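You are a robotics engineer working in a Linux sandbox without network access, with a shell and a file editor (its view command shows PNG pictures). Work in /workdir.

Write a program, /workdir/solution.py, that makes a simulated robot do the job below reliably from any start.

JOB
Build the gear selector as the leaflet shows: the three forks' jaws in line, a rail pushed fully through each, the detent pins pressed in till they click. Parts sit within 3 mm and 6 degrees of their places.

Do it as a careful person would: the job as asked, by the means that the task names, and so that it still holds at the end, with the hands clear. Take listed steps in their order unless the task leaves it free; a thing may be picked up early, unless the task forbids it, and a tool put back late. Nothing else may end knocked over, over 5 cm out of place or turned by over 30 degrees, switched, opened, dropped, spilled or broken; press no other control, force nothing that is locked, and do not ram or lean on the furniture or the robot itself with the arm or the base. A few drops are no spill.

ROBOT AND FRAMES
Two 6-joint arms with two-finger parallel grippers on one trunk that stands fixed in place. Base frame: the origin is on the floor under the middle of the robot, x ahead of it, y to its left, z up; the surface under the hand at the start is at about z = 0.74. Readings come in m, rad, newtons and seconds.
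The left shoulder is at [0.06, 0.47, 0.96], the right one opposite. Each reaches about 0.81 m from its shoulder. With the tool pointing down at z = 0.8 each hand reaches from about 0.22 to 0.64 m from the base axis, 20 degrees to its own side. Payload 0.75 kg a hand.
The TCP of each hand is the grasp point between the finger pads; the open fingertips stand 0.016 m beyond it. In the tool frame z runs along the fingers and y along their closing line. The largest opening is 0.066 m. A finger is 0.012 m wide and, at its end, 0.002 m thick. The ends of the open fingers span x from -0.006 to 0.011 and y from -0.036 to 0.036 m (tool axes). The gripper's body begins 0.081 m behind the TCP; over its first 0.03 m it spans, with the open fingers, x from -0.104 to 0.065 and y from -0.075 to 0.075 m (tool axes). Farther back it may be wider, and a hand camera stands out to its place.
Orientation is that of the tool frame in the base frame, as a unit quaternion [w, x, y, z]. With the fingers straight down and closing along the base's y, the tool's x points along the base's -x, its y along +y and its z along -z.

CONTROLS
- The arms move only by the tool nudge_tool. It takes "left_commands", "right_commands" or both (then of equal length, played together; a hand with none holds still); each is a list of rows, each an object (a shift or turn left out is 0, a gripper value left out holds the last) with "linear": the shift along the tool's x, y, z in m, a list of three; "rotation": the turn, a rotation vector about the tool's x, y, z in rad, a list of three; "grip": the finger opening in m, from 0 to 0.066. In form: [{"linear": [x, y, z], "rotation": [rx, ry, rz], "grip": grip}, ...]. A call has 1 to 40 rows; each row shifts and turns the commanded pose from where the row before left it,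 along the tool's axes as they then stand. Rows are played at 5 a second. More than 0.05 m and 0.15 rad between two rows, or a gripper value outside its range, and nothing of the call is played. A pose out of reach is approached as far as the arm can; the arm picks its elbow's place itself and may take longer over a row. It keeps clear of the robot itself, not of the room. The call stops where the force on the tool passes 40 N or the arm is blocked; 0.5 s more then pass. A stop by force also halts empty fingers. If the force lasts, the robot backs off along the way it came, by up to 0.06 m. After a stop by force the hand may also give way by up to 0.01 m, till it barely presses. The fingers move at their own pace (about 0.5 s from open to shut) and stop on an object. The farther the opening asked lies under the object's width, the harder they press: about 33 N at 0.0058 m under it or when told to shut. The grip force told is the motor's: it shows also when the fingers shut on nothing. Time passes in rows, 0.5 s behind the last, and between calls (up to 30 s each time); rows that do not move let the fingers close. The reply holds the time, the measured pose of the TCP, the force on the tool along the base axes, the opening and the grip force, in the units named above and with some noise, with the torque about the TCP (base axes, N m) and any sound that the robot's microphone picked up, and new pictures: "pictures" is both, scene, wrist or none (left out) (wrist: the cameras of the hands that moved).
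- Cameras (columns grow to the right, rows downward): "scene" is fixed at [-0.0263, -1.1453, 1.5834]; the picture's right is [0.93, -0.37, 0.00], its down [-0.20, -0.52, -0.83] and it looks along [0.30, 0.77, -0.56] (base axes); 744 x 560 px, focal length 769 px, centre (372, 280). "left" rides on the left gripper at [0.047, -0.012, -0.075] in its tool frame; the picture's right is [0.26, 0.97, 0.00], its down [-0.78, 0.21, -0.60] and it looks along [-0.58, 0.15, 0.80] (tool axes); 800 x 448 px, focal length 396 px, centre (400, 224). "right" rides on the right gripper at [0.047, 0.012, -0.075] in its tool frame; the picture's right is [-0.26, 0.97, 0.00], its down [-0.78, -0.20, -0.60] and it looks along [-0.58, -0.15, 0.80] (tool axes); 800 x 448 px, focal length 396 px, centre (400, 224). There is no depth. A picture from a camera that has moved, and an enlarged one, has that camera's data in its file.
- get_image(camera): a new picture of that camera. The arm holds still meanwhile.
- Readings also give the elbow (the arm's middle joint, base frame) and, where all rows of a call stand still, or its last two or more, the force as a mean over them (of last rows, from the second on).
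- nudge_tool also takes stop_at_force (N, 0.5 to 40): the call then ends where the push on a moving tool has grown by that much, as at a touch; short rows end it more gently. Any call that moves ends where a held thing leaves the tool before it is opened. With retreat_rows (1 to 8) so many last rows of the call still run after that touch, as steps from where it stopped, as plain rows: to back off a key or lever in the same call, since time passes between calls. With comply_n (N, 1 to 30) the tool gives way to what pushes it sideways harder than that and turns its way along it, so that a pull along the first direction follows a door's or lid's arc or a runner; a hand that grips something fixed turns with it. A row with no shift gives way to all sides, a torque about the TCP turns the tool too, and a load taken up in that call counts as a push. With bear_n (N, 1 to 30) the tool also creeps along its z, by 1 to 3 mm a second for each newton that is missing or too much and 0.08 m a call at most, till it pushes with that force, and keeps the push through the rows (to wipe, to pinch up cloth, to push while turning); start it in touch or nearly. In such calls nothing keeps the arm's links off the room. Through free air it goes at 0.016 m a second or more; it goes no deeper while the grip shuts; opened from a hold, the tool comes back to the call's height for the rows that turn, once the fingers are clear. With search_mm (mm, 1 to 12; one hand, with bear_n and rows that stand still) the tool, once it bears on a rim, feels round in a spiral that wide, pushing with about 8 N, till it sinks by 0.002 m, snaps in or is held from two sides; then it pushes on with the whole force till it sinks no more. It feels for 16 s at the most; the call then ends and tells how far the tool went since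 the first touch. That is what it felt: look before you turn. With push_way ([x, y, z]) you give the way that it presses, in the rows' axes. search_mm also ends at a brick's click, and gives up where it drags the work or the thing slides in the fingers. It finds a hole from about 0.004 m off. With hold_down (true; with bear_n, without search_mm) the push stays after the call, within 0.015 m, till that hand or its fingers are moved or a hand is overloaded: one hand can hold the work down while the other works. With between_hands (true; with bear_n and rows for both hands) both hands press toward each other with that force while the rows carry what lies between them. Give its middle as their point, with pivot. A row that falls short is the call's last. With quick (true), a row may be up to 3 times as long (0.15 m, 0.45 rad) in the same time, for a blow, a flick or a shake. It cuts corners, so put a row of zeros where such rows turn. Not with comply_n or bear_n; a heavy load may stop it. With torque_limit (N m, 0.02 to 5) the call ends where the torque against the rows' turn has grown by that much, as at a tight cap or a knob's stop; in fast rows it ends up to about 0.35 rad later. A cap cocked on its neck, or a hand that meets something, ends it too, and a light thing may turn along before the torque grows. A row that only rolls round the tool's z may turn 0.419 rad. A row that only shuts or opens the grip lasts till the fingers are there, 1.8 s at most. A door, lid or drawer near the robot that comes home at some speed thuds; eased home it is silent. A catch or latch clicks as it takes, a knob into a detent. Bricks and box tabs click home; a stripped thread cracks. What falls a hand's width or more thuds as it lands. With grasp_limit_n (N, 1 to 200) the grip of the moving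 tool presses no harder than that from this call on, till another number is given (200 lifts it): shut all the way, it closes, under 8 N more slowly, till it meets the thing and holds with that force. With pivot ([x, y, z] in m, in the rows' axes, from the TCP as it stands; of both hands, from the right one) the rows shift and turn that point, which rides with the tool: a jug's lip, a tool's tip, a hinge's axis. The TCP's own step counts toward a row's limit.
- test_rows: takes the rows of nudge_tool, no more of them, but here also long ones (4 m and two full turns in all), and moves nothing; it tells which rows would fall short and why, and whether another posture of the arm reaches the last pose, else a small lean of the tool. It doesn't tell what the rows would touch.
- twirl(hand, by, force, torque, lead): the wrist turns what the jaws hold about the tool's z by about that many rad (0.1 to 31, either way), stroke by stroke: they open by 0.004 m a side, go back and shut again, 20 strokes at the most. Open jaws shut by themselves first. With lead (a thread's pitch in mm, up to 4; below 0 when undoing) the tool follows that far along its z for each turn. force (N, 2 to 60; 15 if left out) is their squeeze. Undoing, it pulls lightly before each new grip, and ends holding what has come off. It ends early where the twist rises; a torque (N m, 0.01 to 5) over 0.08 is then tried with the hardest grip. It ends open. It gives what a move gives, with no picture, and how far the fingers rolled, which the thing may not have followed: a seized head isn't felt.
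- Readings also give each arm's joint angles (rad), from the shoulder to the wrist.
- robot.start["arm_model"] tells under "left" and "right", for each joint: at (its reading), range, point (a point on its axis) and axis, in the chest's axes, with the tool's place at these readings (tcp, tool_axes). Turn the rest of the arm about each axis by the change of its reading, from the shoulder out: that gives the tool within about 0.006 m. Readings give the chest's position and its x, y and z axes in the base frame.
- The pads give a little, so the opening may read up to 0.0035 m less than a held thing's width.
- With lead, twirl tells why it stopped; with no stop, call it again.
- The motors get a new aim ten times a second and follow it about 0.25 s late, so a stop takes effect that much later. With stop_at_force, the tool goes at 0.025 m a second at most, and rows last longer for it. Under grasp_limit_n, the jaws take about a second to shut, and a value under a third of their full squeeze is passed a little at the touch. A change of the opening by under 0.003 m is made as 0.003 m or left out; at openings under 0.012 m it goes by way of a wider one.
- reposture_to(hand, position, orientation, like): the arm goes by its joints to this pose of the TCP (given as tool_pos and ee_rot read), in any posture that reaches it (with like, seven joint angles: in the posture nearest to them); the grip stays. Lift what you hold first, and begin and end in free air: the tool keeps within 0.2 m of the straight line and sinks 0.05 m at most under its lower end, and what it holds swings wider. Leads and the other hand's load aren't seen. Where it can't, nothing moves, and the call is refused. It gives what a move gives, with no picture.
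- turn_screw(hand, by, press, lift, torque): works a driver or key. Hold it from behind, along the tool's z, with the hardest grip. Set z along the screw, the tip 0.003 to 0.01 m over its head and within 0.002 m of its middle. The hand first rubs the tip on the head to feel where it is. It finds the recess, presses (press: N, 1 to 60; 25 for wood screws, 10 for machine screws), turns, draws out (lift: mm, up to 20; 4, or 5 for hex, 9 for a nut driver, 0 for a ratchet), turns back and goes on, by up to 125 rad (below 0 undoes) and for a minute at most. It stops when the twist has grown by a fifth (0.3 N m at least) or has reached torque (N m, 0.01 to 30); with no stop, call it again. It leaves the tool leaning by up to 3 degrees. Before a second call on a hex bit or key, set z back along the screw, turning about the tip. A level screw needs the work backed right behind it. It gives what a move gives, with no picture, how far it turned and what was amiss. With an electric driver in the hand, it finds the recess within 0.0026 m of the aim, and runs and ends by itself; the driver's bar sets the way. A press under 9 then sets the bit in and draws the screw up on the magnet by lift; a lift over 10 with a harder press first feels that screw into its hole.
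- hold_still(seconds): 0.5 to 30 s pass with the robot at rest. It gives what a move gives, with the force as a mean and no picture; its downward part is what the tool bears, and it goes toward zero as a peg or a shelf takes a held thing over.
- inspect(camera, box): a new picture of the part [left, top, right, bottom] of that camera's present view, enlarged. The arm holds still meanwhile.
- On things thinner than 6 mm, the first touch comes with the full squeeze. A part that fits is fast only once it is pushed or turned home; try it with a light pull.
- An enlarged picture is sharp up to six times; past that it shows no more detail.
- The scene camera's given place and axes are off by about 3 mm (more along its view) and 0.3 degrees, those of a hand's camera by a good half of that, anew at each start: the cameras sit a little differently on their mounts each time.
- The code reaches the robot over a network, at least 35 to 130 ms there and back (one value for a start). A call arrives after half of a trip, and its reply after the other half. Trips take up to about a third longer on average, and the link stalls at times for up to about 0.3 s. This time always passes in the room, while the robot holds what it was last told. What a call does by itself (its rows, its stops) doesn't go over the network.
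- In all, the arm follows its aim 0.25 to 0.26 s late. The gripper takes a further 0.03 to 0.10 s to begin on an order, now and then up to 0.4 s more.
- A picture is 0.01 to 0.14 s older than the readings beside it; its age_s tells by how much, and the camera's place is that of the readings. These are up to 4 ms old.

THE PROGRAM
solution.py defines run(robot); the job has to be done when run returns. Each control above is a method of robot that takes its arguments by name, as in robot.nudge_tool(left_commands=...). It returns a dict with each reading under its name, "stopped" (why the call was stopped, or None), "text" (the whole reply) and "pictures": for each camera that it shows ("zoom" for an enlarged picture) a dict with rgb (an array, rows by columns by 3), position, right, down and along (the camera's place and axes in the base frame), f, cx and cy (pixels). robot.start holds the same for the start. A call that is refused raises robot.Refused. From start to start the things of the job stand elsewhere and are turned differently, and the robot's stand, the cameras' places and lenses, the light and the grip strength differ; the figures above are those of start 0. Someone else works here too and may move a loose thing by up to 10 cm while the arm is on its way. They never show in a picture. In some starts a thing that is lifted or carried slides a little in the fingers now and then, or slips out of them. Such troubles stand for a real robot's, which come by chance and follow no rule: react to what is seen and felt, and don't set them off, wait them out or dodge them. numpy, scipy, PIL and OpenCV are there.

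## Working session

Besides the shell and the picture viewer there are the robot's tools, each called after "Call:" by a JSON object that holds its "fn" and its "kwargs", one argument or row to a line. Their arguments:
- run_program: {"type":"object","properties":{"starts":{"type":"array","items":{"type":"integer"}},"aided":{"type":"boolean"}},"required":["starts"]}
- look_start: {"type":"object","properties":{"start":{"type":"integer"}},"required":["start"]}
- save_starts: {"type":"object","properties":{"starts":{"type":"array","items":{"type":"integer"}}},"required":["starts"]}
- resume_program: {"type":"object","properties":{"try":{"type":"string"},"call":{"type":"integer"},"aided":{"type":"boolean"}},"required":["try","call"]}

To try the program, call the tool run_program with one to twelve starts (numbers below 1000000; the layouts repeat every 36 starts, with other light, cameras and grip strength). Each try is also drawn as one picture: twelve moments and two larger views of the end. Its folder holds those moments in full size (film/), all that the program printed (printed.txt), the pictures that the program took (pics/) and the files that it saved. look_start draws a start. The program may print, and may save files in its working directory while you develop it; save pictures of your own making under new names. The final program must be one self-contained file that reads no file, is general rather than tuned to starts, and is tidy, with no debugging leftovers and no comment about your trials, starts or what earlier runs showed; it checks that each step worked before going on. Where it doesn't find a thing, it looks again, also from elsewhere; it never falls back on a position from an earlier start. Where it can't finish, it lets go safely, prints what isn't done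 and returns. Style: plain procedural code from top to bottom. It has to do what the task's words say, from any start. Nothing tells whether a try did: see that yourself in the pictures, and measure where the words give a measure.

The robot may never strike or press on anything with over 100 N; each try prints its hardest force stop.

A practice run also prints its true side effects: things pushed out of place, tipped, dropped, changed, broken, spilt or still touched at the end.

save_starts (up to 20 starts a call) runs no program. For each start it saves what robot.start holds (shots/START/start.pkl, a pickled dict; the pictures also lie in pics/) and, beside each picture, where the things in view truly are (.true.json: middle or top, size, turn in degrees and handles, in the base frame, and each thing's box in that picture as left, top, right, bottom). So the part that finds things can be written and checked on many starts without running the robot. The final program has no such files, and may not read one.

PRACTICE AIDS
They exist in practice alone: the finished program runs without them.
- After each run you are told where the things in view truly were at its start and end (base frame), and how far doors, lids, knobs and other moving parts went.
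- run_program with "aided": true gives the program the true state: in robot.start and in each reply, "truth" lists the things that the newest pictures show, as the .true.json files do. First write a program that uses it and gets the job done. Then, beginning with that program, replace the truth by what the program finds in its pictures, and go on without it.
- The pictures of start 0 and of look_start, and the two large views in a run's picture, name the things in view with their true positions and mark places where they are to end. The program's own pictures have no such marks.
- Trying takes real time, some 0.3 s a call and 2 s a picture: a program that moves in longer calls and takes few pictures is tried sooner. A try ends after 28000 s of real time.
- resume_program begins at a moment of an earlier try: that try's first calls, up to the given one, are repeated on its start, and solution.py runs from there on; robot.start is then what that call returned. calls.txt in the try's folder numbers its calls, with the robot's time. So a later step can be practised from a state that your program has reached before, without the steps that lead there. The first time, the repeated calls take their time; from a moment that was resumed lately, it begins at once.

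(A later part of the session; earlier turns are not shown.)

```bash
cd /workdir; cat src/60_find.py
```

```text
# ------------------------------------------------------------------------------------- finding the parts

WANTED = {"cranked fork": 2, "straight fork": 1, "rail": 3, "pin": 3}
BENCH_AREA = np.array([(205, -660), (790, 660)])
GOOD_FIT = 0.35
THINNING = {"cranked fork": 3, "straight fork": 3, "rail": 3, "pin": 1}
APART = {"cranked fork": 15 * DEG, "straight fork": 15 * DEG, "rail": 3 * DEG, "pin": 40 * DEG}


def on_bench(points):
    flat = carry(inv(S.base), points)[..., :2]
    return ((flat > BENCH_AREA[0]) & (flat < BENCH_AREA[1])).all(-1)


def rays_down_to(view, pixels, height):
    """Where the rays through pixels come down to a height; far away for those that never do."""
    rays = pixel_rays(view, pixels)
    return view.T[:3, 3] + rays * ((height - view.T[2, 3]) / np.minimum(rays[..., 2], -0.05))[..., None]


def colour_maps(view):
    """Which pixels show the bench and what is on it, and which of those are yellow or black."""
    if view.maps is None:
        grid = np.stack(np.meshgrid(*(np.arange(3, size, 6) for size in view.size)), -1)
        ground = rays_down_to(view, grid, 0).reshape(-1, 3)

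        def covered(boxes):
            cells = hidden(ground + Z, view.T[:3, 3], boxes).reshape(grid.shape[:2]).astype(np.uint8)
            return cv2.resize(cv2.dilate(cells, np.ones((3, 3))), tuple(view.size), interpolation=cv2.INTER_NEAREST) > 0

        free, plate = ~covered(view.arms), covered(FIXTURES.boxes[:1])
        rgb = cv2.GaussianBlur(view.rgb, (0, 0), 1.0) / S.white.get(view.camera, np.ones(3)) + 3
        red, green, blue = rgb.transpose(2, 0, 1)
        bench = free & (green > 1.1 * red) & (green > 0.95 * blue)
        level = np.median(rgb[bench].mean(1)) if bench.any() else 100
        yellow = (np.minimum(red, green) - blue > 0.16 * (red + blue)) & (red > 0.97 * green) & (red > 0.45 * level)
        black = (rgb.mean(2) < 0.75 * level) & (green < 1.14 * red + 2) & ~yellow
        black = cv2.morphologyEx(black.astype(np.uint8), cv2.MORPH_CLOSE, np.ones((4, 4))) > 0
        view.maps = Record(free=free, yellow=yellow & free, black=black & free, plate=plate)
    return view.maps


def balance_white(views):
    """Takes each camera's colour cast from the grey metal of the housing."""
    spots = np.array([(x, y, z) for x in range(-50, 51, 5) for y, z in ((-95, 54.8), (88, 60.1), (-80, FLOOR), (0, FLOOR), (45, FLOOR))])
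    colours = {}
    for view in views:
        pixels, depths = project(view, spots)
        seen = in_picture(view, pixels, depths) & ~hidden(spots, view.T[:3, 3], view.arms)
        colours.setdefault(view.camera, []).extend(view.rgb[tuple(pixels[seen, ::-1].astype(int).T)] + 1.0)
    S.white = {camera: 3 * np.median(found / np.sum(found, 1, keepdims=True), 0) for camera, found in colours.items() if len(found) > 20}


def find_spots(views, colour, size):
    """Places in space at which the views agree on a patch of this colour and about this size, best first."""
    lines, screens = [], all_screens()
    for view in views:
        maps = colour_maps(view)
        mask = getattr(maps, colour) & ~(maps.plate & (colour == "black"))
        _, _, stats, middles = cv2.connectedComponentsWithStats(cv2.morphologyEx(mask.astype(np.uint8), cv2.MORPH_OPEN, np.ones((2, 2))))
        for area, middle in zip(stats[1:, 4], middles[1:] + 0.5):
            line = rays_down_to(view, middle, np.arange(3.0, 130.0, 2.0))
            share = area / (size * view.f / project(view, line)[1]) ** 2
            line = line[on_bench(line) & (share > 0.15) & (share < 3.5)]
            line = line[~hidden(line, view.T[:3, 3], screens)]
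            if len(line):
                lines.append(line)
    if not lines:
        return []
    points = np.concatenate(lines)
    votes = -0.004 * abs(points[:, 2] - 9)
    for view in views:
        maps = colour_maps(view)
        pixels, depths = project(view, points)
        seen = in_picture(view, pixels, depths)
        seen[seen] = ~hidden(points[seen], view.T[:3, 3], screens)
        at = tuple(pixels[seen, ::-1].astype(int).T)
        inside = cv2.distanceTransform(getattr(maps, colour).astype(np.uint8), cv2.DIST_L2, 3)[at] * depths[seen] / view.f
        votes[seen] += maps.free[at] * np.where(inside > 0, 0.5 + np.minimum(1.2 * inside / size, 0.5), -0.7)
    ends = np.cumsum([len(line) for line in lines])
    best = [end - len(line) + votes[end - len(line):end].argmax() for line, end in zip(lines, ends)]
    spots = []
    for k in sorted(best, key=lambda k: -votes[k]):
        if (votes[k] > 0.5 and all(norm(points[k] - spot) > 10 for spot in spots) and box_distance(points[k], screens) > 2.5
                and box_distance(points[k], leaflet_boxes()) > 15):
            spots.append(points[k])
    return spots


def leaflet_boxes():
    return carry_boxes(S.base, LEAFLET_GUESS) if S.leaflet is None else carry_boxes(S.leaflet, LEAFLET.boxes)


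def all_screens(but=None):
    leaflet = [] if S.leaflet is None else [leaflet_boxes()]
    return np.concatenate([FIXTURES.screens, part_screens(but)] + leaflet)


def guesses_for_forks(first, second):
    for kind, crank in (("cranked fork", 38), ("straight fork", 0)):
        for a, b in ((first, second), (second, first))[:1 + bool(crank)]:
            upright = along_z((a + b) / 2, b - a, np.cross(b - a, Z)) @ turn(1, -90 * DEG)
            for roll in np.arange(0, 360, 10) * DEG:
                yield kind, upright @ turn(0, roll) @ shift(-crank, 0, -101)


def guesses_for_pin(spot):
    ways = [(np.cos(a), np.sin(a), rise) for a in np.arange(0, 360, 15) * DEG for rise in (0, -0.3)] + [Z, -Z]
    return [("pin", along_z(spot, way, np.cross(Z, way) + 1e-6 * Y) @ shift(z=-10)) for way in ways]


def guesses_for_rail(spot, tip_heights):
    for a, height in product(np.arange(0, 360, 1.5) * DEG, tip_heights):
        way = np.array([np.cos(a), np.sin(a), (height - spot[2]) / 210])
        yield "rail", along_z(spot, way, np.cross(Z, way)) @ shift(z=-KNOB_LENGTH / 2)


def gap_under(kind, T, but=None):
    """How far a part at T is from touching anything; below 0 if it would be inside something."""
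    others = [carry_boxes(part.T, MODELS[part.kind].screens) for part in S.parts if part is not but]
    return box_distance(carry(T, MODELS[kind].edges[::3, 0]), np.concatenate([FIXTURES.boxes, carry_boxes(S.base, ROOM[:1])] + others)).min()


def fit_part(kind, T, views, belief, but=None, reaches=(4, 2.5, 1.5, 1.0, 0.8)):
    if MODELS[kind].round:
        belief = belief + np.diag([0, 0, 0, 0, 0, 1e8])
    return fit(MODELS[kind], T, views, belief, all_screens(but), reaches, slack=0.35)


NUDGES = np.array(list(product(np.arange(-4, 5, 2), np.arange(-4, 5, 2), (-2.5, 0, 2.5))))


def rough_fit(kind, T, views):
    """How well a guess agrees with the views after the best small shift, and the guess so shifted."""
    sparse = Record(edges=MODELS[kind].edges[::THINNING[kind]])
    score, total = 0, 20 / THINNING[kind]
    for view in views:
        shown = shown_edges(sparse, T, view)
        moved = project(view, T[:3, 3] + NUDGES)[0] - project(view, T[:3, 3])[0]
        score = score + agreement(view, shown.pixels + moved[:, None], shown.normals) @ shown.weight
        total += shown.weight.sum()
    return score.max() / total, kind, pose(NUDGES[score.argmax()]) @ T


def best_guess(guesses, spot, views, but=None):
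    """Fits the few guesses that agree best with the sharpest views of a spot, and gives the best fit."""
    def sharpness(view):
        pixel, depth = project(view, spot)
        seen = in_picture(view, pixel, depth) and not hidden(spot[None], view.T[:3, 3], np.concatenate([view.arms, screens]))[0]
        return view.f / depth if seen else 0

    screens = all_screens(but)
    sharp = [view for view in sorted(views, key=sharpness, reverse=True)[:6] if sharpness(view) > 0]
    scored = [rough_fit(kind, T, sharp[:4]) for kind, T in guesses if sharp and carry(T, MODELS[kind].edges[::20, 0])[:, 2].min() > -9]
    fits, tried = [], []
    for score, kind, T in sorted(scored, key=lambda entry: -entry[0]):
        if len(tried) == 5 or score < 0.1 or any(kind == other and norm(to_twist(inv(U) @ T)[3:]) < APART[kind] for other, U in tried):
            continue
        tried.append((kind, T))
        result = fit_part(kind, T, sharp, believe(3, 3, 3, 8, 8, 8), but, (3.5, 2.5, 1.5, 1.0, 0.8))
        part = Record(kind=kind, T=result.T, quality=result.quality, done=False, exact=False, relayed=False, handy=False, plain=0)
        if result.count > 25 and (abs(gap_under(kind, result.T, but)) < 3.5 or is_in_a_place(part)):
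            fits.append(part)
    return max(fits, key=lambda part: part.quality, default=None)


def middle_of(part):
    return carry(part.T, MODELS[part.kind].middle)


def missing(*kinds):
    return sum(WANTED[kind] - sum(part.kind == kind for part in S.parts) for kind in kinds or WANTED)


def detect_parts(views):
    """Adds the parts that the views show and that aren't known yet."""
    def unexplained(spot):
        return all(box_distance(spot, carry_boxes(part.T, MODELS[part.kind].boxes)) > 4 for part in S.parts)

    def take(candidates):
        for part, spot in sorted((c for c in candidates if c[0] is not None), key=lambda c: -c[0].quality):
            if part.quality > GOOD_FIT and missing(part.kind) and unexplained(spot) and unexplained(middle_of(part)):
                S.parts.append(part)

    if missing("cranked fork", "straight fork", "pin"):
        yellow = [spot for spot in find_spots(views, "yellow", 16) if unexplained(spot)][:16]
        if missing("cranked fork", "straight fork"):
            take([(best_guess(guesses_for_forks(a, b), (a + b) / 2, views), a) for k, a in enumerate(yellow)
                  for b in yellow[:k] if abs(norm(a - b) - 67) < 6])
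        if missing("pin"):
            take([(best_guess(guesses_for_pin(spot), spot, views), spot) for spot in yellow if unexplained(spot) and spot[2] < 80])
    for tip_heights in ((6, 20), (32, 42, 56, 72, 90))[:1 + S.started]:
        if missing("rail"):
            black = [spot for spot in find_spots(views, "black", 21) if unexplained(spot) and spot[2] < 80][:10]
            take([(best_guess(guesses_for_rail(spot, tip_heights), spot, views), spot) for spot in black])


def find_leaflet(views):
    """The pose of the standing leaflet, or None."""
    shifts = np.array([(x, y, 0) for x in np.arange(480, 790, 4.0) for y in np.arange(-450, 451, 4.0)]) @ S.base[:3, :3].T
    best = (0, None)
    for yaw in np.arange(-24, 25, 2) * DEG:
        T, score = S.base @ shift(z=BENCH_HEIGHT) @ turn(2, yaw), 0
        for view, edge in product(views[:1], LEAFLET.edges[::6]):
            points = carry(T, edge[0]) + shifts
            pixels = project(view, points)[0]
            normals = unit(project(view, points + T[:3, :3] @ edge[1])[0] - pixels)[:, ::-1] * (1, -1)
            score = score + agreement(view, pixels, normals)
        if score.max() > best[0]:
            best = (score.max(), pose(shifts[score.argmax()]) @ T)
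    result = fit(LEAFLET, best[1], views, believe(20, 20, 0.3, 0.05, 0.05, 5), FIXTURES.screens, (10, 7, 5, 3))
    return result.T if result.quality > GOOD_FIT else None


def times_seen(points, views):
    """In how many views each point shows sharply enough for a part to be found there."""
    counts = np.zeros(len(points))
    for view in views:
        pixels, depths = project(view, points)
        counts += (in_picture(view, pixels, depths) & (view.f / np.maximum(depths, 1) > 0.75)
                   & ~hidden(points, view.T[:3, 3], np.concatenate([view.arms, all_screens()])))
    return counts


def scene_tiles():
    """Enlarged scene pictures that together show the bench."""
    view = picture_from("scene")
    corners = project(view, carry(S.base, np.array([(x, y, BENCH_HEIGHT + z) for x in (230, 720) for y in (-500, 500) for z in (0, 110)])))[0]
    low, high = np.maximum(corners.min(0), 0), np.minimum(corners.max(0), view.size)
    return [enlarge(view, [*(low + (high - low) * start), *(low + (high - low) * (np.array(start) + 0.55))])
            for start in product((0, 0.45), repeat=2)]


def look_where_unseen(views, tried):
    """A hand's view of the stretch of bench that the views have shown least, if any is left."""
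    points = carry(S.base, np.array([(x, y, BENCH_HEIGHT + 10) for x in range(240, 721, 30) for y in range(-540, 541, 30)], float))
    if S.leaflet is not None:
        points = points[box_distance(points, carry_boxes(S.leaflet, LEAFLET.boxes)) > 10]
    lack = np.maximum(3 - times_seen(points, views), 0) ** 2
    while True:
        worth = np.exp(-(norm(points[:, None] - points, axis=2) / 110) ** 2) @ lack
        for target in tried:
            worth *= 1 - np.exp(-(norm(points - target, axis=1) / 70) ** 2)
        if worth.max() < 3:
            return []
        target = points[worth.argmax()]
        tried.append(target)
        hand = nearer_hand(target)
        park(OTHER[hand])
        if look_at(hand, target, 340, Z + 0.4 * np.array([np.cos(2.4 * len(tried)), np.sin(2.4 * len(tried)), 0])):
            return [picture_from(hand)]


def nearer_hand(point):
    return min(HANDS, key=lambda hand: norm(carry(S.base, SHOULDER[hand]) - point))
```

```bash
cd /workdir; cat src/40_motion.py; cat src/50_paths.py
```

```text
# ------------------------------------------------------------------------------------------------ motion
# The joints lag behind their aims by a sag and by friction, which depends on the way they last moved. Each
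# aim is set ahead by that lag; what error remains is trimmed out on the last stretch of a fine move.

LAG_BY_TORQUE = np.array([0, 3.25, 1.2, 10, 5, 10]) * 1e-3
LAG_MIDDLE = np.array([0, 1.0, 2.0, 0, 0, 0]) * 1e-3
FRICTION = np.array([2.6, 8.0, 6.0, 3.0, 3.0, 2.5]) * 1e-3
FRICTION_BY_TORQUE = np.array([0, 1.65, 0.3, 0, 0, 0]) * 1e-3
FULLY_OPEN = 66.0


def read_joints(reply, hand):
    """The joint readings, which come in coarse steps, refined by the tool's and the elbow's."""
    q = np.array(reply[hand + "_joint angles"])[JOINT_INDEX] * JOINT_SIGN[hand]
    frames = links(hand, q)
    twists, tool, elbow = joint_twists(frames), frames[-1][:3, 3], frames[2][:3, 3]
    turned = Rotation.from_quat(np.roll(reply[hand + "_ee_rot"], -1)) * Rotation.from_matrix(frames[-1][:3, :3]).inv()
    miss = np.r_[1000 * np.array(reply[hand + "_tool_pos"]) - tool, 1000 * np.array(reply[hand + "_elbow"]) - elbow,
                 turned.as_rotvec(), np.zeros(6)]
    slopes = np.r_[twists[:3] + np.cross(twists[3:].T, tool).T, (twists[:3] + np.cross(twists[3:].T, elbow).T) * (1, 1, 0, 0, 0, 0),
                   twists[3:], np.eye(6)]
    weights = np.repeat([10, 3, 1200, 1600, 1600], 3)
    return q + np.linalg.lstsq(slopes * weights[:, None], miss * weights, rcond=None)[0]


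def note(reply):
    """Takes in the readings of a reply."""
    for hand, arm in S.arm.items():
        arm.reading = read_joints(reply, hand)
        arm.opening, arm.force = 1000 * reply[hand + "_opening"], np.array(reply[hand + "_ft_force"])
        if arm.held is not None:
            arm.held.T = tool_pose(hand) @ inv(arm.held.grasp)
    heard = reply["text"].partition("heard:")[2]
    S.clicked = S.clicked or "snap" in heard or "click" in heard
    return reply


def gravity_torques(hand, q):
    frames = links(hand, q)
    lumps = ((frames[2][:3, 3], 0.80, 2), (frames[3][:3, 3], 0.78, 3), (frames[4][:3, 3], 0.38, 6))
    twists, torques = joint_twists(frames), np.zeros(6)
    for point, mass, joints in lumps:
        weight = -9.81e-3 * mass * Z
        torques[:joints] += (np.r_[weight, np.cross(point, weight)] @ twists)[:joints]
    return torques


def lag(hand, reading, way):
    """Reading less aim for joints that have last moved this way (1 or -1, or 0 for slack ones)."""
    torques = gravity_torques(hand, reading)
    return LAG_MIDDLE + LAG_BY_TORQUE * torques - way * (FRICTION + FRICTION_BY_TORQUE * abs(torques))


def reposture(hand, reading):
    """Goes by the joints to a posture as it reads; this also makes the commanded pose known."""
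    arm = S.arm[hand]
    T = links(hand, reading)[-1]
    like = np.insert(reading * JOINT_SIGN[hand], 2, 0.0)
    arm.way = np.sign(reading - arm.reading)
    note(S.robot.reposture_to(hand=hand, position=list(T[:3, 3] / 1000), like=list(like),
                              orientation=list(np.roll(Rotation.from_matrix(T[:3, :3]).as_quat(), 1))))
    arm.command, arm.aim, arm.planned, arm.trim, arm.synced = T, reading, arm.reading, np.eye(4), True


def rows_to(hand, aim, steady=False):
    """The rows that take the commanded pose on to a posture. The robot keeps four decimals of each.

    The arm follows small turns only in jerks, so a steady move leaves them out.
    """
    arm = S.arm[hand]
    step = to_twist(inv(arm.command) @ arm.trim @ links(hand, aim)[-1])
    if (norm(step[:3]) > 48 or norm(step[3:]) > 0.14) and abs(aim - arm.aim).max() > 0.01:
        return rows_to(hand, (arm.aim + aim) / 2) + rows_to(hand, aim)
    step = np.r_[step[:3].round(1), step[3:].round(4) * (not steady or norm(step[3:]) > 0.009)]
    arm.command, arm.aim = arm.command @ from_twist(step), aim
    return [{"linear": list(step[:3] / 1000), "rotation": list(step[3:])}]


def follow(hand, path, grip=None, steady=False):
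    """Moves through true postures, one a row."""
    arm, rows = S.arm[hand], []
    for reading in np.array(path) - S.errors[JOINT_ERRORS[hand]]:
        change = reading - arm.planned
        moving = (change * arm.way > 0) | (abs(change) > 0.002)
        way = np.where(moving, np.sign(change), arm.way)
        ahead = lag(hand, reading, way)
        if not rows and way[1] != arm.way[1]:
            rows += rows_to(hand, np.where(way != arm.way, arm.planned - ahead, arm.aim))
        rows += rows_to(hand, np.where(moving, reading - ahead, arm.aim), steady)
        arm.planned, arm.way = np.where(moving, reading, arm.planned), way
    if grip is not None:
        rows[0]["grip"] = grip / 1000
    play(hand, rows + [{}])


def play(hand, rows):
    for k in range(0, len(rows), 40):
        reply = note(S.robot.nudge_tool(**{hand + "_commands": rows[k:k + 40]}))
        if reply["stopped"]:
            S.arm[hand].synced = False
            raise Trouble(f"the {hand} arm was stopped: {reply['stopped']}")


def joint_steps(hand, nodes, speed=28.0):
    """Postures along straight joint moves through nodes, so many mm a row, easing in and out."""
    fine = np.concatenate([np.linspace(a, b, 20, endpoint=False) for a, b in zip(nodes, nodes[1:])] + [nodes[-1:]])
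    places = links(hand, fine)[-1][:, :3, 3]
    effort = np.maximum(norm(np.diff(places, axis=0), axis=1), 260 * norm(np.diff(fine, axis=0), axis=1))
    covered = np.r_[0, np.cumsum(effort + 1e-9)]
    count = int(covered[-1] / speed) + 3
    pace = np.minimum(1, np.minimum(np.arange(count) + 1, count - np.arange(count)) / 3)
    spots = np.cumsum(pace) / pace.sum() * covered[-1]
    return np.array([np.interp(spots, covered, column) for column in fine.T]).T


def straight_steps(hand, start, end, step=8.0):
    """Postures along the straight line between two world poses of the tool."""
    twist = to_twist(inv(start) @ end)
    count = int(max(norm(twist[:3]), 200 * norm(twist[3:])) / step) + 1
    return posture_for(hand, np.array([start @ from_twist(twist * (k + 1) / count) for k in range(count)]))


def go_straight(hand, end, step=8.0, grip=None):
    if not S.arm[hand].synced:
        reposture(hand, S.arm[hand].reading)
    follow(hand, straight_steps(hand, tool_pose(hand), end, step), grip, steady=True)


def about(point, spin):
    """The turn by a rotation vector about a point."""
    return pose(point) @ from_twist(np.r_[NOTHING, spin]) @ pose(-point)


def steer(hand, advance, correction):
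    """Moves the aim on by a small shift and a small correction, both in the world; the correction stays."""
    arm, before = S.arm[hand], S.arm[hand].reading
    arm.trim = inv(S.base) @ correction @ S.base @ arm.trim
    step = to_twist(inv(arm.command) @ inv(S.base) @ pose(advance) @ correction @ S.base @ arm.command)
    step = np.r_[step[:3].round(1), step[3:].round(4)]
    arm.command = arm.command @ from_twist(step)
    arm.aim = solve_joints(hand, inv(arm.trim) @ arm.command)
    play(hand, [{"linear": list(step[:3] / 1000), "rotation": list(step[3:])}, {}])
    arm.planned, arm.way = arm.reading, np.where(abs(arm.reading - before) > 0.0015, np.sign(arm.reading - before), arm.way)


def take_up_play(hand, goal):
    """Moves the shoulder's aim across the joint's wide play if the shoulder has to turn round to reach a pose."""
    arm = S.arm[hand]
    wanted = (posture_for(hand, goal) - posture(hand))[1]
    way = np.sign(wanted)
    slack = way * (arm.reading - lag(hand, arm.reading, way) - solve_joints(hand, arm.command))[1]
    if abs(wanted) > 0.002 and slack > 0.013:
        arm.way[1] = way
        play(hand, rows_to(hand, arm.aim + way * (slack - 0.007) * np.eye(6)[1]))


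def creep(hand, end, way, key, step, lead, beyond=0.0, slack=0.0):
    """Steers a key point of the moving tool along the line that leads to a pose, and on beyond it.

    It ends early when the tool is held up and the aim has got ahead by the lead. Sideways errors within the
    slack are left to what guides the tool. Gives the distance that is left.
    """
    behind, patience = 0.0, 3
    while True:
        tool = tool_pose(hand)
        miss = carry(end, key) - carry(tool, key)
        left, spin = miss @ way, to_twist(end @ inv(tool))[3:]
        aside, there = miss - left * way, left < 0.3 - beyond
        if behind >= lead or (there and (slack or norm(aside) < 0.9 or not patience)):
            return left
        spin *= 0.8 * (norm(spin) > 0.008 and left > (25 if slack else 3 * step) and behind < step / 2)
        advance, patience = (0, patience - 1) if there else (min(step, max(left + beyond, 0.8)), patience)
        correction = pose(0.6 * max(norm(aside) - slack, 0) * unit(aside)) @ about(carry(tool, key), spin)
        if advance:
            take_up_play(hand, pose(advance * way) @ correction @ tool)
        steer(hand, advance * way, correction)
        resisted = advance * (1.0 if S.arm[hand].force @ way < -3 else 0.4)
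        behind = max(0.0, behind + resisted - 1.5 * (carry(tool_pose(hand), key) - carry(tool, key)) @ way)


def feel_in(hand, way):
    """Has the robot feel round for the hole with the peg that it holds, and push it in gently."""
    arm = S.arm[hand]
    ahead = links(hand, posture_for(hand, pose(5 * way) @ tool_pose(hand)) - S.errors[JOINT_ERRORS[hand]])[-1]
    push_way = unit((inv(links(hand, arm.reading)[-1]) @ ahead)[:3, 3])
    arm.synced = False
    note(S.robot.nudge_tool(**{hand + "_commands": [{}] * 3}, bear_n=9, search_mm=3, push_way=list(push_way)))


def stir(hand, way, key):
    """Wriggles a held part that has caught on a rim, under the push that it has, till it slips on."""
    start, last = carry(tool_pose(hand), key), np.eye(4)
    across = along_z(NOTHING, way, X)
    for k in range(12):
        wriggle = pose(carry(across @ turn(2, 1.1 * k), (0.5 + 0.3 * k) * X)) @ about(start, (-1) ** k * min(0.02 + 0.005 * k, 0.04) * way)
        steer(hand, NOTHING, wriggle @ inv(last))
        last = wriggle
        if (carry(tool_pose(hand), key) - start) @ way > 1.5:
            break
    steer(hand, NOTHING, inv(last))


def lean_on(hand, key, force):
    """Moves the aim so that the soft joints press a key point of the tool down with a few newtons nearer to a force."""
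    arm = S.arm[hand]
    frames = links(hand, arm.reading)
    more = np.clip(force * Z - arm.force, -6, 6) * (0.6, 0.6, 1) / 1000
    torques = np.r_[more, np.cross(carry(frames[-1], key), more)] @ joint_twists(frames)
    play(hand, rows_to(hand, arm.aim - LAG_BY_TORQUE * torques) + [{}])


def relax(hand):
    """Sets the aim to where the arm pushes on nothing."""
    arm = S.arm[hand]
    if not arm.synced:
        reposture(hand, arm.reading)
    arm.planned, arm.way, arm.trim = arm.reading, np.zeros(6), np.eye(4)
    note(S.robot.nudge_tool(**{hand + "_commands": rows_to(hand, arm.reading - lag(hand, arm.reading, 0)) + [{}]}))


def set_grip(hand, opening):
    note(S.robot.nudge_tool(**{hand + "_commands": [{"grip": opening / 1000}, {}, {}]}))
    return S.arm[hand].opening


def picture_from(camera):
    note(S.robot.hold_still(seconds=0.5))
    return localise(make_view(camera, S.robot.get_image(camera=camera)["pictures"][camera]))


def enlarge(view, corners):
    """An enlarged part of what a camera shows, which has just given this view."""
    zoom = make_view(view.camera, S.robot.inspect(camera=view.camera, box=[int(c) for c in corners])["pictures"]["zoom"])
    zoom.T = view.T @ inv(view.told) @ zoom.told
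    return zoom


def close_views(camera, part):
    """A camera's enlarged views of those details of a part that it should see."""
    view, model, views = picture_from(camera), MODELS[part.kind], []
    shown = shown_edges(model, part.T, view, np.concatenate([view.arms, all_screens(part)]))
    for middle, radius in model.details:
        pixel, depth = project(view, carry(part.T, middle))
        if depth < 25 or (norm(shown.points - middle, axis=1) < radius).sum() < 10:
            continue
        half = view.size * np.clip(radius * view.f / depth / view.size[1], 1 / 12, 1 / 2)
        low = np.clip(pixel - half, 0, view.size - 2 * half)
        if half[1] < 0.4 * view.size[1]:
            views.append(enlarge(view, [*low, *(low + 2 * half)]))
        elif not any(view is other for other in views):
            views.append(view)
    return views


# ------------------------------------------------------------------------------------------------- paths

ROOM = np.concatenate([box(-500, 1500, -1500, 1500, 600, BENCH_HEIGHT), box(-500, 175, -700, 700, 600, 835),
                       box(900, 1100, -1500, 1500, 600, 2000)])
LEAFLET_GUESS = box(560, 900, -550, 550, BENCH_HEIGHT, BENCH_HEIGHT + 280)


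def balls(boxes, margin):
    """Balls (x, y, z, radius) that fill boxes and reach a margin beyond them."""
    out = []
    for b in boxes:
        least = b[4].min()
        ranges = [np.linspace(least - half, half - least, int(np.ceil(half / least - 0.2))) for half in b[4]]
        out += [np.r_[b[3] + np.array(spot) @ b[:3], 1.15 * least + margin] for spot in product(*ranges)]
    return np.array(out)


HAND_BALLS = balls(HAND_BOXES, 5)
FOREARM_BALLS = balls(LINK_BOXES[2], 12)


@cache
def finger_balls(opening):
    """Points on the fingers' skin, each with the margin that it is to keep."""
    out = []
    for z in (16, 12, 8, 3, -3, -10, -18, -27, -36, -46, -58, -70):
        x0, x1, inner, outer = finger_section(z)
        out += [(x, side * (opening / 2 + y), z, 1.0 + (16 - z) / 25)
                for x in np.linspace(x0, x1, 3 if z > -15 else 5) for y in (inner, outer) for side in (-1, 1)]
    return np.array(out)


def obstacles(hand, *ignored):
    """The boxes that a hand has to keep out of, the bench aside."""
    other = arm_boxes(OTHER[hand])
    other[:, 4] += 20
    own_base = carry_boxes(S.base @ pose(SHOULDER[hand]), LINK_BOXES[0])
    parts = [carry_boxes(part.T, MODELS[part.kind].boxes) for part in S.parts
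             if not any(part is p for p in ignored + (S.arm[hand].held,))]
    return np.concatenate([FIXTURES.boxes, carry_boxes(S.base, ROOM[1:]), leaflet_boxes(), other, own_base] + parts)


AMPLE = 45.0


def room_for(frames, spheres, boxes):
    """How far balls given in each of these frames keep from the boxes; counted only till it is ample."""
    points = carry(frames, spheres[:, :3])
    reach = spheres[:, 3].max() + AMPLE
    low, high = points.min(1) - reach, points.max(1) + reach
    extent = (abs(boxes[:, :3]) * boxes[:, 4, :, None]).sum(1)
    near = ((boxes[:, 3] + extent > low[:, None]) & (boxes[:, 3] - extent < high[:, None])).all(2)
    return np.array([min(AMPLE, (box_distance(p, boxes[n]) - spheres[:, 3]).min()) if n.any() else AMPLE
                     for p, n in zip(points, near)])


def clearance(hand, Q, opening, boxes, load=None):
    """The least spare room of the arm, and of the balls of its load, over some postures; below 0 is unsafe."""
    _, upper, fore, _, tool = (S.base @ T for T in links(hand, np.atleast_2d(Q)))
    checks = [(tool, finger_balls(opening)), (tool, HAND_BALLS), (fore, FOREARM_BALLS)] + ([] if load is None else [(tool, load)])
    least = AMPLE
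    for frames, spheres in checks:
        least = min(least, room_for(frames, spheres, boxes).min())
        if least < -8:
            return least
    front = np.concatenate([HAND_BALLS[HAND_BALLS[:, 2] > -130]] + ([] if load is None else [load + (0, 0, 0, 12)]))
    for link, own in ((upper, LINK_BOXES[1]), (fore, LINK_BOXES[2])):
        if room_for(inv(link) @ tool, front, own).min() < 0:
            return min(least, -1.0)
    return least


def load_balls(kind, grasp):
    """The balls, in the tool frame, of a part that the tool holds at this pose in the part's frame."""
    return balls(carry_boxes(inv(grasp), MODELS[kind].boxes), 0)


def lowest(hand, Q, load):
    """The height over the bench of the lowest point of the hand and its load."""
    spheres = np.concatenate([HAND_BALLS, [(3, 0, 16, 7)]] + ([] if load is None else [load]))
    return (carry(tool_pose(hand, np.atleast_2d(Q)), spheres[:, :3])[..., 2] - spheres[:, 3]).min(1)


def headroom():
    """How high the hands keep on their way: over any fork while one isn't known."""
    return 135.0 if missing("cranked fork", "straight fork") else 55.0


def find_route(hand, goal, opening):
    """Postures from the present one to the goal between which straight joint moves are free."""
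    start, held = posture(hand), S.arm[hand].held
    boxes, load = obstacles(hand), None if held is None else load_balls(held.kind, held.grasp)
    ends = [(tool_pose(hand, q)[:3, 3], max(clearance(hand, q, opening, boxes, load), -5), lowest(hand, q, load)) for q in (start, goal)]
    nodes, random = [start, goal], np.random.default_rng(0)
    for q, rise in product((start, goal, (start + goal) / 2), (50, 110, 190)):
        nodes += [posture_for(hand, shift(z=rise) @ tool_pose(hand, q)), posture_for(hand, tool_pose(hand, q) @ shift(z=-rise)),
                  q - np.array([0, rise / 450, 0, 0, 0, 0])]
    nodes.append(READY * (JOINT_SIGN[hand][0], 1, 1, 1, 1, 1))
    verdicts = {}

    def free(i, j):
        if (i, j) not in verdicts:
            Q = joint_steps(hand, [nodes[i], nodes[j]], 14.0)
            places = tool_pose(hand, Q)[:, :3, 3]
            wanted, height = np.full(len(Q), margin), np.full(len(Q), headroom())
            for place, room, low in ends:
                wanted = np.minimum(wanted, room - 2 + 0.2 * np.maximum(norm(places - place, axis=1) - 10, 0))
                height = np.minimum(height, low - 3 + 0.3 * norm(places - place, axis=1))
            order = np.argsort(abs(np.arange(len(Q)) - len(Q) / 2))
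            verdicts[i, j] = ((lowest(hand, Q, load) >= height).all()
                              and all(clearance(hand, Q[k], opening, boxes, load) >= wanted[k] for k in order))
        return verdicts[i, j]

    for margin in (38.0, 28.0, 28.0, 18.0, 18.0, 10.0):
        nodes = nodes[:2] + [q for q in nodes[2:] if in_range(hand, q) and clearance(hand, q, opening, boxes, load) > 12]
        verdicts.clear()
        queue, reached = [(0.0, 0.0, [0])], set()
        while queue:
            _, cost, route = heapq.heappop(queue)
            if route[-1] in reached or (len(route) > 1 and not free(route[-2], route[-1])):
                continue
            if route[-1] == 1:
                return [nodes[k] for k in route]
            reached.add(route[-1])
            for k in set(range(len(nodes))) - reached:
                further = cost + joint_distance(nodes[route[-1]], nodes[k]) + 0.1
                heapq.heappush(queue, (further + joint_distance(nodes[k], goal), further, route + [k]))
        nodes += [start + random.random() * (goal - start) + random.normal((0, -0.3, 0, 0, 0, 0), 0.35) for _ in range(20)]
    raise Trouble(f"no free way for the {hand} arm")


READY = np.array([0.2, -0.4, 1.9, 0, 1.3, 0])


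def joint_distance(a, b):
    return norm((a - b) * (1.5, 1.5, 1.2, 0.6, 0.6, 0.4), axis=-1)


def travel(hand, goal, grip=None):
    """Goes to a true posture through free air."""
    arm = S.arm[hand]
    if not arm.synced:
        reposture(hand, arm.reading)
    route = find_route(hand, goal, round(max(arm.opening, grip or 0)))
    arm.trim = np.eye(4)
    follow(hand, joint_steps(hand, route), grip)
    if abs(posture(hand) - goal).max() > 0.06:
        reposture(hand, goal - S.errors[JOINT_ERRORS[hand]])


def park(hand):
    goal = S.arm[hand].parked + S.errors[JOINT_ERRORS[hand]]
    if joint_distance(posture(hand), goal) > 0.3:
        travel(hand, goal)


def park_both():
    """Parks the arms in whichever order their ways are free."""
    with suppress(Trouble):
        park("left")
    park("right")
    park("left")


def blocked_for(hand, points):
    """Which points, given in the frame of a hand's camera, are out of its picture or behind its open fingers."""
    picture = S.robot.start["pictures"][hand]
    grid = np.stack(np.meshgrid(np.arange(-1, 1.01, 0.04), np.arange(-0.6, 0.61, 0.04), [1.0], indexing="ij"), -1)[:, :, 0]
    fingers = finger_boxes(FULLY_OPEN)
    fingers[:, 4] += 4
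    blocked = hidden(carry(S.mount[hand], 200 * grid.reshape(-1, 3)), S.mount[hand][:3, 3], fingers).reshape(grid.shape[:2])
    blocked |= (abs(grid[..., :2]) * picture["f"] > np.array([picture["cx"], picture["cy"]]) - 25).any(-1)
    cells = np.clip((points[..., :2] / np.maximum(points[..., 2:], 1) - grid[0, 0, :2]) / 0.04 + 0.5, 0, np.array(blocked.shape) - 1).astype(int)
    return blocked[cells[..., 0], cells[..., 1]]


def find_viewpoint(hand, points, distance, wish, shun, keep_off, but):
    """A posture in which the hand's camera sees the points, from near the wished side and across the shunned line."""
    slants, bearings = np.array([(0, 0)] + list(product(np.arange(18, 73, 18) * DEG, np.arange(16) * 22.5 * DEG))).T
    rays = pose(points.mean(0)) @ turn(2, bearings) @ turn(1, np.pi + slants) @ shift(z=-distance)
    screens = np.concatenate([arm_boxes(OTHER[hand]), all_screens(but)])
    unseen = np.array([hidden(points + 3 * unit(eye - points), eye, screens) for eye in rays[:, :3, 3]])
    aims = np.concatenate([turn(2, np.arange(18) * 20 * DEG) @ turn(0, tilt * DEG) for tilt in (-9, -19)])
    cameras = rays[:, None] @ aims
    unseen = (unseen[:, None] | blocked_for(hand, carry(inv(cameras), points))).mean(-1)
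    Q = posture_for(hand, cameras @ inv(S.mount[hand]))
    costs = (3 * norm(rays[:, :3, 2] + unit(wish), axis=1) * norm(wish) + 4 * (rays[:, :3, 2] @ shun) ** 2)[:, None] + 8 * unseen
    costs += joint_distance(Q, READY * (0, 1, 1, 1, 1, 1) + Q * (1, 0, 0, 0, 0, 0)) + 0.3 * joint_distance(Q, posture(hand))
    useful = in_range(hand, Q) & (unseen < 0.75)
    boxes = np.concatenate([obstacles(hand), *keep_off])
    for q in Q[useful][np.argsort(costs[useful])]:
        if lowest(hand, q, None) > headroom() and clearance(hand, q, FULLY_OPEN, boxes) > 32:
            return q
    return None


def look_at(hand, points, distance, wish=NOTHING, shun=NOTHING, keep_off=(), but=None):
    """Brings the empty hand's camera to bear on some points, and tells whether it could."""
    for farther in (1, 1.35):
        goal = find_viewpoint(hand, np.atleast_2d(points).astype(float), farther * distance, np.asarray(wish, float), shun, keep_off, but)
        if goal is not None:
            travel(hand, goal, FULLY_OPEN)
            return True
    return False
```

```bash
cd /workdir; cat src/70_plan.py
```

```text
# ---------------------------------------------------------------------------------------------- planning
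# A grasp is the tool's pose in a part's frame. A station is a pose at which a part is taken or let go,
# with the way along which it arrives there and the length of that straight run.

HOVER, LIFT = 60.0, 40.0


def make_grasps(kind):
    """The ways to hold a part. Short is how far before its home a part so held has to be let go; with more
    than 100 mm a grasp serves only to shift the part on the bench.
    """
    grasps = []

    def add(contact, approach, closing, pad, width, cost, short=0.0):
        for side in (1, -1):
            T = along_z(contact, approach, side * closing) @ shift(-3, 0, -pad)
            hand = np.concatenate([HAND_BOXES, finger_boxes(width + 3.5)])
            if box_distance(carry(inv(T), MODELS[kind].edges[:, 0]), hand).min() > 0:
                grasps.append(Record(T=T, width=width, cost=cost, short=short))

    def add_round(z, tilt, depth, width, cost, short, skew=0, aside=0):
        across, along = np.cos(tilt * DEG), np.sin(tilt * DEG)
        pad = 16 - (4 if abs(tilt) > 50 else max(3.0, (depth - 6.5 * abs(along)) / across))
        askew = turn(0, skew * DEG)[:3, :3]
        add(z * Z + aside * Y, askew @ (across, 0, along), askew @ Y, pad, width, cost, short)

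    if kind == "pin":
        for tilt in (-45, -30, -15, 0, 15, 25, 35, 45, 60, 75, 90):
            add_round(HEAD_LENGTH / 2, tilt, 7.2, 18, 0, 7.5)
        for tilt in range(-45, 46, 15):
            add_round(HEAD_LENGTH / 2, tilt, 4.5, 18, 2.0, np.inf)
            add_round(PIN_LENGTH / 2, tilt, 7.2, PIN_LENGTH, 2.5, np.inf, 90)
            for aside in (-3, 3) if abs(tilt) <= 15 else ():
                add_round(PIN_LENGTH / 2, tilt, 5.5, PIN_LENGTH, 3.5, np.inf, 90, aside)
            for skew in (-25, 25):
                add_round(HEAD_LENGTH / 2 - 1, tilt, 7.2, 21, 2.5, np.inf, skew)
    elif kind == "rail":
        for tilt in range(-45, 46, 15):
            add_round(10, tilt, 7.0, 18, 3.0, 0.0)
            for z, cost in ((48, 0.8), (70, 0), (95, 0.8), (125, 2.0), (160, 3.0), (180, 4.0)):
                add_round(z, tilt, 5.5, 12, cost, z - 3.0)
                if abs(tilt) <= 15 and z in (48, 95, 160):
                    add_round(z, tilt, 3.5, 12, cost + 3, np.inf)
    else:
        stem = shift(0.5, 0, 32) @ turn(1, 30 * DEG) if kind == "cranked fork" else shift(z=32)
        for tilt in np.arange(-120, 121, 15) * DEG:
            add(carry(stem, 19 * Z), (-np.sin(tilt), 0, -np.cos(tilt)), Y, 7, 10, 0)
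        for tilt, x in product(np.arange(-75, 76, 15) * DEG, (4.5,) if kind == "cranked fork" else (33.5,)):
            add((x, 0, 102), (0, np.sin(tilt), -np.cos(tilt)), X, 7, 10.6, 0.5)
            add((x, 0, 102), (np.sin(tilt), 0, -np.cos(tilt)), Y, 7, 12, 0.5 + x / 15)
        for tilt, side in product(np.arange(45, 136, 15) * DEG, (1, -1)):
            approach = np.array([0, side * np.sin(tilt), -np.cos(tilt)])
            add(carry(stem, 13 * Z), stem[:3, :3] @ approach, stem[:3, 0], 10, 22, 1.5)
            add(19 * Z, approach, X, 10, 32, 1.5)
    return grasps


GRASPS = {kind: make_grasps(kind) for kind in MODELS}


def like_poses(kind, T):
    """The poses in which a part looks the same as at T."""
    if MODELS[kind].round:
        return along_z(T[:3, 3], T[:3, 2], np.cross(Z, T[:3, 2]) + 1e-6 * Y) @ turn(2, np.arange(48) * 7.5 * DEG)
    return T @ turn(2, np.array([0, np.pi] if kind == "straight fork" else [0]))


def resting(kind, T):
    return Record(kind=kind, T=T, way=-Z, run=LIFT, home=False)


HAND_CORNERS = np.array([b[3] + (b[4] + 5) * signs for b in HAND_BOXES[:3] for signs in product((-1, 1), repeat=3)])


def strain(hand, paths, opening):
    """A cost for each path of tool poses; it grows near the joints' limits and is infinite beyond them."""
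    tips = [(x, side * (opening / 2 + 3), 16) for x in (-3, 9.5) for side in (-1, 1)]
    heights = paths[..., 0, 2, :3] @ np.r_[HAND_CORNERS, tips].T + paths[..., 0, 2, 3:]
    upright = (heights.min(-1) > 0.3) & (paths[..., 0, 2, 2] < -0.12)
    readings = posture_for(hand, paths[upright]) - S.errors[JOINT_ERRORS[hand]]
    spare = np.minimum(readings - JOINT_LOW, JOINT_HIGH - readings).min(1)
    possible = (spare.min(1) > 0.04) & (abs(np.diff(readings, axis=1)) < 0.6).all((1, 2))
    costs = np.full(upright.shape, np.inf)
    costs[upright] = np.where(possible, 8 * (np.maximum(0.45 - spare, 0) ** 2).sum(1) + 1 + paths[upright][:, 0, 2, 2], np.inf)
    return costs


def crowding(hand, path, opening, boxes):
    """A cost for the tightness of a path of tool poses; infinite if it would touch something."""
    Q = posture_for(hand, path)
    room = -1 if clearance(hand, Q[:1], opening, boxes) < 0 else clearance(hand, Q, opening, boxes)
    return np.inf if room < 0 else 6 * np.exp(-room / 2.5)


def backing(tools, distance=HOVER):
    """For each tool pose, the path straight back from it."""
    return tools[..., None, :, :] @ np.array([shift(z=-d) for d in distance * np.array([0, 0.15, 0.35, 0.65, 1])])


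def best_hold(hand, grasp, station, part, spares):
    """The best way for a hand with this grasp to serve a station, or None. Spares are openings beyond the width."""
    short = grasp.short if station.home else 0
    if short > 100:
        return None
    poses = pose(-short * station.way) @ like_poses(station.kind, station.T)
    tools = poses @ grasp.T
    steps = np.linspace(0, station.run - short, 4 + int(station.run / 40))
    loaded, empty = np.array([pose(-s * station.way) for s in steps]) @ tools[:, None], backing(tools)
    costs = (strain(hand, loaded, grasp.width) + strain(hand, empty, grasp.width + min(spares))) / 2
    best, boxes = None, obstacles(hand, part) if costs.min() < np.inf else None
    for k in np.argsort(costs):
        if costs[k] >= (np.inf if best is None else best.cost - 0.5):
            break
        cost = costs[k] + crowding(hand, loaded[k], grasp.width, boxes)
        if cost < np.inf and load_is_free(loaded[k], load_balls(station.kind, grasp.T), boxes, part):
            around = np.concatenate([boxes, carry_boxes(poses[k], MODELS[station.kind].boxes)] if not MODELS[station.kind].round else [boxes])
            tightness, spare = min((crowding(hand, empty[k], grasp.width + spare, around) + 6 / spare, spare) for spare in spares
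                                   if strain(hand, empty[k:k + 1], grasp.width + spare)[0] < np.inf)
            if cost + tightness < (np.inf if best is None else best.cost):
                best = Record(hand=hand, grasp=grasp, T=poses[k], opening=grasp.width + spare, cost=cost + tightness)
    return best


def load_is_free(path, load, boxes, part):
    """Whether a load ends this path in the open, and meets no loose part after its first stretch."""
    loose = [carry_boxes(p.T, MODELS[p.kind].boxes) for p in S.parts if p is not part and not p.done]
    return room_for(path[-1:], load, boxes).min() > 2 and (not loose or room_for(path[1:], load, np.concatenate(loose)).min() > -2)


TAKING, LEAVING = (18, 9, 5), (10, 6)


def holds_at(station, part, spares, only=None):
    """For each hand and grasp that can serve a station, its best hold."""
    keys = only if only is not None else product(HANDS, range(len(GRASPS[station.kind])))
    found = {(hand, k): best_hold(hand, GRASPS[station.kind][k], station, part, spares) for hand, k in keys}
    return {key: hold for key, hold in found.items() if hold is not None}


def takes_of(part):
    return holds_at(resting(part.kind, part.T), part, TAKING)


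def cheapest(choices):
    return min((choice for choice in choices if choice is not None), key=lambda choice: choice.cost, default=None)


def join(takes, leaves, station, part):
    """The cheapest move of a part to a station that uses one grasp from start to end, or None."""
    return cheapest(Record(part=part, take=takes[key], leave=leaves[key], station=station,
                           cost=takes[key].cost + leaves[key].cost + takes[key].grasp.cost) for key in takes if key in leaves)


def bench_stations(part):
    """Free places on the bench for a part, each with a cost for being tight or far from the housing."""
    kind, model = part.kind, MODELS[part.kind]
    if model.round:
        attitudes = [along_z(9 * Z, (1, 0, -0.0145 * (kind == "rail")), Y)]
    else:
        attitudes = [np.eye(4)]
        if part.T[2, 2] < 0.9 and S.arm["left"].held is S.arm["right"].held is None:
            attitudes.append(shift(z=-carry(part.T, model.edges[:, 0])[:, 2].min()) @ part.T)
    boxes = np.concatenate([obstacles("left", part), obstacles("right", part)])
    stations, random = [], np.random.default_rng(len(S.fixes))
    outline = np.r_[model.boxes[:, 3], model.edges[::40, 0]]
    for _ in range(2000):
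        T = attitudes[random.integers(len(attitudes))]
        spot = carry(S.base, np.array([random.uniform(270, 580), random.uniform(-430, 430), BENCH_HEIGHT])) * (1, 1, 0)
        T = pose(spot) @ turn(2, random.uniform(0, 2 * np.pi)) @ pose(-carry(T, model.middle) * (1, 1, 0)) @ T
        room = box_distance(carry(T, outline), boxes).min()
        if room > 22 and on_bench(carry(T, outline) - 35 * S.base[:3, 0]).all():
            stations.append(resting(kind, T))
            stations[-1].cost = norm(spot) / 250 + max(60 - room, 0) / 20
    return sorted(stations, key=lambda station: station.cost)


@contextmanager
def imagining(parts):
    """Lets the planning work on another state of the bench for a while."""
    real, S.parts = S.parts, parts
    try:
        yield
    finally:
        S.parts = real


def plan_relay(part, takes, leaves, later):
    """A move to a spot on the bench from which, with the parts as they stand later, one of the leaves can follow."""
    stations = bench_stations(part) if takes and leaves else []
    if not stations:
        return None
    poses = np.array([like_poses(part.kind, station.T) for station in stations])[:, :, None]

    def estimates(holds):
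        return np.array([strain(hold.hand, poses @ hold.grasp.T, hold.grasp.width + 10).min(1) + hold.cost + hold.grasp.cost
                         for hold in holds.values()]).T

    def handiest(holds, costs):
        return [list(holds)[k] for k in np.argsort(costs)[:5] if costs[k] < np.inf]

    there, onward, moves = estimates(takes), estimates(leaves), []
    for k in np.argsort(there.min(1) + onward.min(1) + [station.cost for station in stations])[:150]:
        first = join(takes, holds_at(stations[k], part, LEAVING[:1], handiest(takes, there[k])), stations[k], part)
        with imagining(later):
            second = first and join(holds_at(stations[k], part, TAKING[:1], handiest(leaves, onward[k])), leaves, stations[k], part)
        if second:
            first.cost += second.cost
            moves.append(first)
        if len(moves) == 4:
            break
    return cheapest(moves)


def loose_parts(*kinds):
    return [part for part in S.parts if part.kind in (kinds or MODELS) and not part.done]


def plan_move(place):
    """The next move that brings a loose part towards a place, straight there or by way of the bench; or None."""
    options = [(part, takes_of(part)) for part in loose_parts(place.kind)]
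    leaves = holds_at(place, None, LEAVING)
    move = cheapest(join(takes, leaves, place, part) for part, takes in options)
    if move is None or move.cost > min(hold.cost for hold in leaves.values()) + 4:
        move = cheapest([move] + [plan_relay(part, takes, leaves, S.parts) for part, takes in options if not part.relayed or move is None])
    return move


def foreseen(part):
    """The last place of a part's kind, and the parts as they will stand by its turn."""
    last = max(k for k, place in enumerate(PLACES) if place.kind == part.kind)
    return PLACES[last], [Record(kind=place.kind, T=place.T, done=True) for place in PLACES[:last]] + [part]


def plan_shift(part, takes):
    """A move that puts a part where it will be easy to take when its turn comes, or None."""
    place, later = foreseen(part)
    with imagining(later):
        leaves = holds_at(place, None, LEAVING)
    return plan_relay(part, takes, leaves, later)


def next_move(place):
    """The move to make for a place, or None. A part that would be shut in later, or that is in the way, is moved first."""
    for part in loose_parts("rail", "pin"):
        if part.handy or part.relayed:
            continue
        with imagining(foreseen(part)[1]):
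            later = min((hold.cost + hold.grasp.cost for hold in takes_of(part).values()), default=np.inf)
        part.handy = later < 8
        takes = {} if part.handy else {key: hold for key, hold in takes_of(part).items() if hold.cost + hold.grasp.cost < later - 3}
        if takes:
            direct = join(takes, holds_at(place, None, LEAVING), place, part) if part.kind == place.kind else None
            move = direct or plan_shift(part, takes)
            if move is not None:
                return move
    move = plan_move(place)
    for blocker in loose_parts():
        if move is None and any(part is not blocker and norm(middle_of(part) - middle_of(blocker)) < 300 for part in loose_parts(place.kind)):
            with imagining([part for part in S.parts if part is not blocker]):
                freed = plan_move(place)
            move = freed and plan_shift(blocker, takes_of(blocker))
    return move


def make_places():
    """The parts' homes in the leaflet's order."""
    forks = [Record(kind=kind, T=shift(lane, row, FLOOR) @ turn(2, yaw), way=-Z, run=32.0) for kind, lane, row, yaw
             in zip(("cranked fork", "straight fork", "cranked fork"), LANES, POCKET_ROWS, (0, 0, np.pi))]
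    rails = [Record(kind="rail", T=along_z((lane, WALL_FACE - KNOB_LENGTH, BORE_HEIGHT), Y, -X), way=Y, run=225.0) for lane in LANES[::-1]]
    pins = [Record(kind="pin", T=along_z((lane, PIN_ROW, BRIDGE_TOP + HEAD_LENGTH), -Z, Y), way=-Z, run=38.0) for lane in LANES[::-1]]
    for place in forks + rails + pins:
        place.home, place.name = True, f"the {('near', 'middle', 'far')[LANES.index(place.T[0, 3])]} lane's {place.kind}"
    return forks + rails + pins
```

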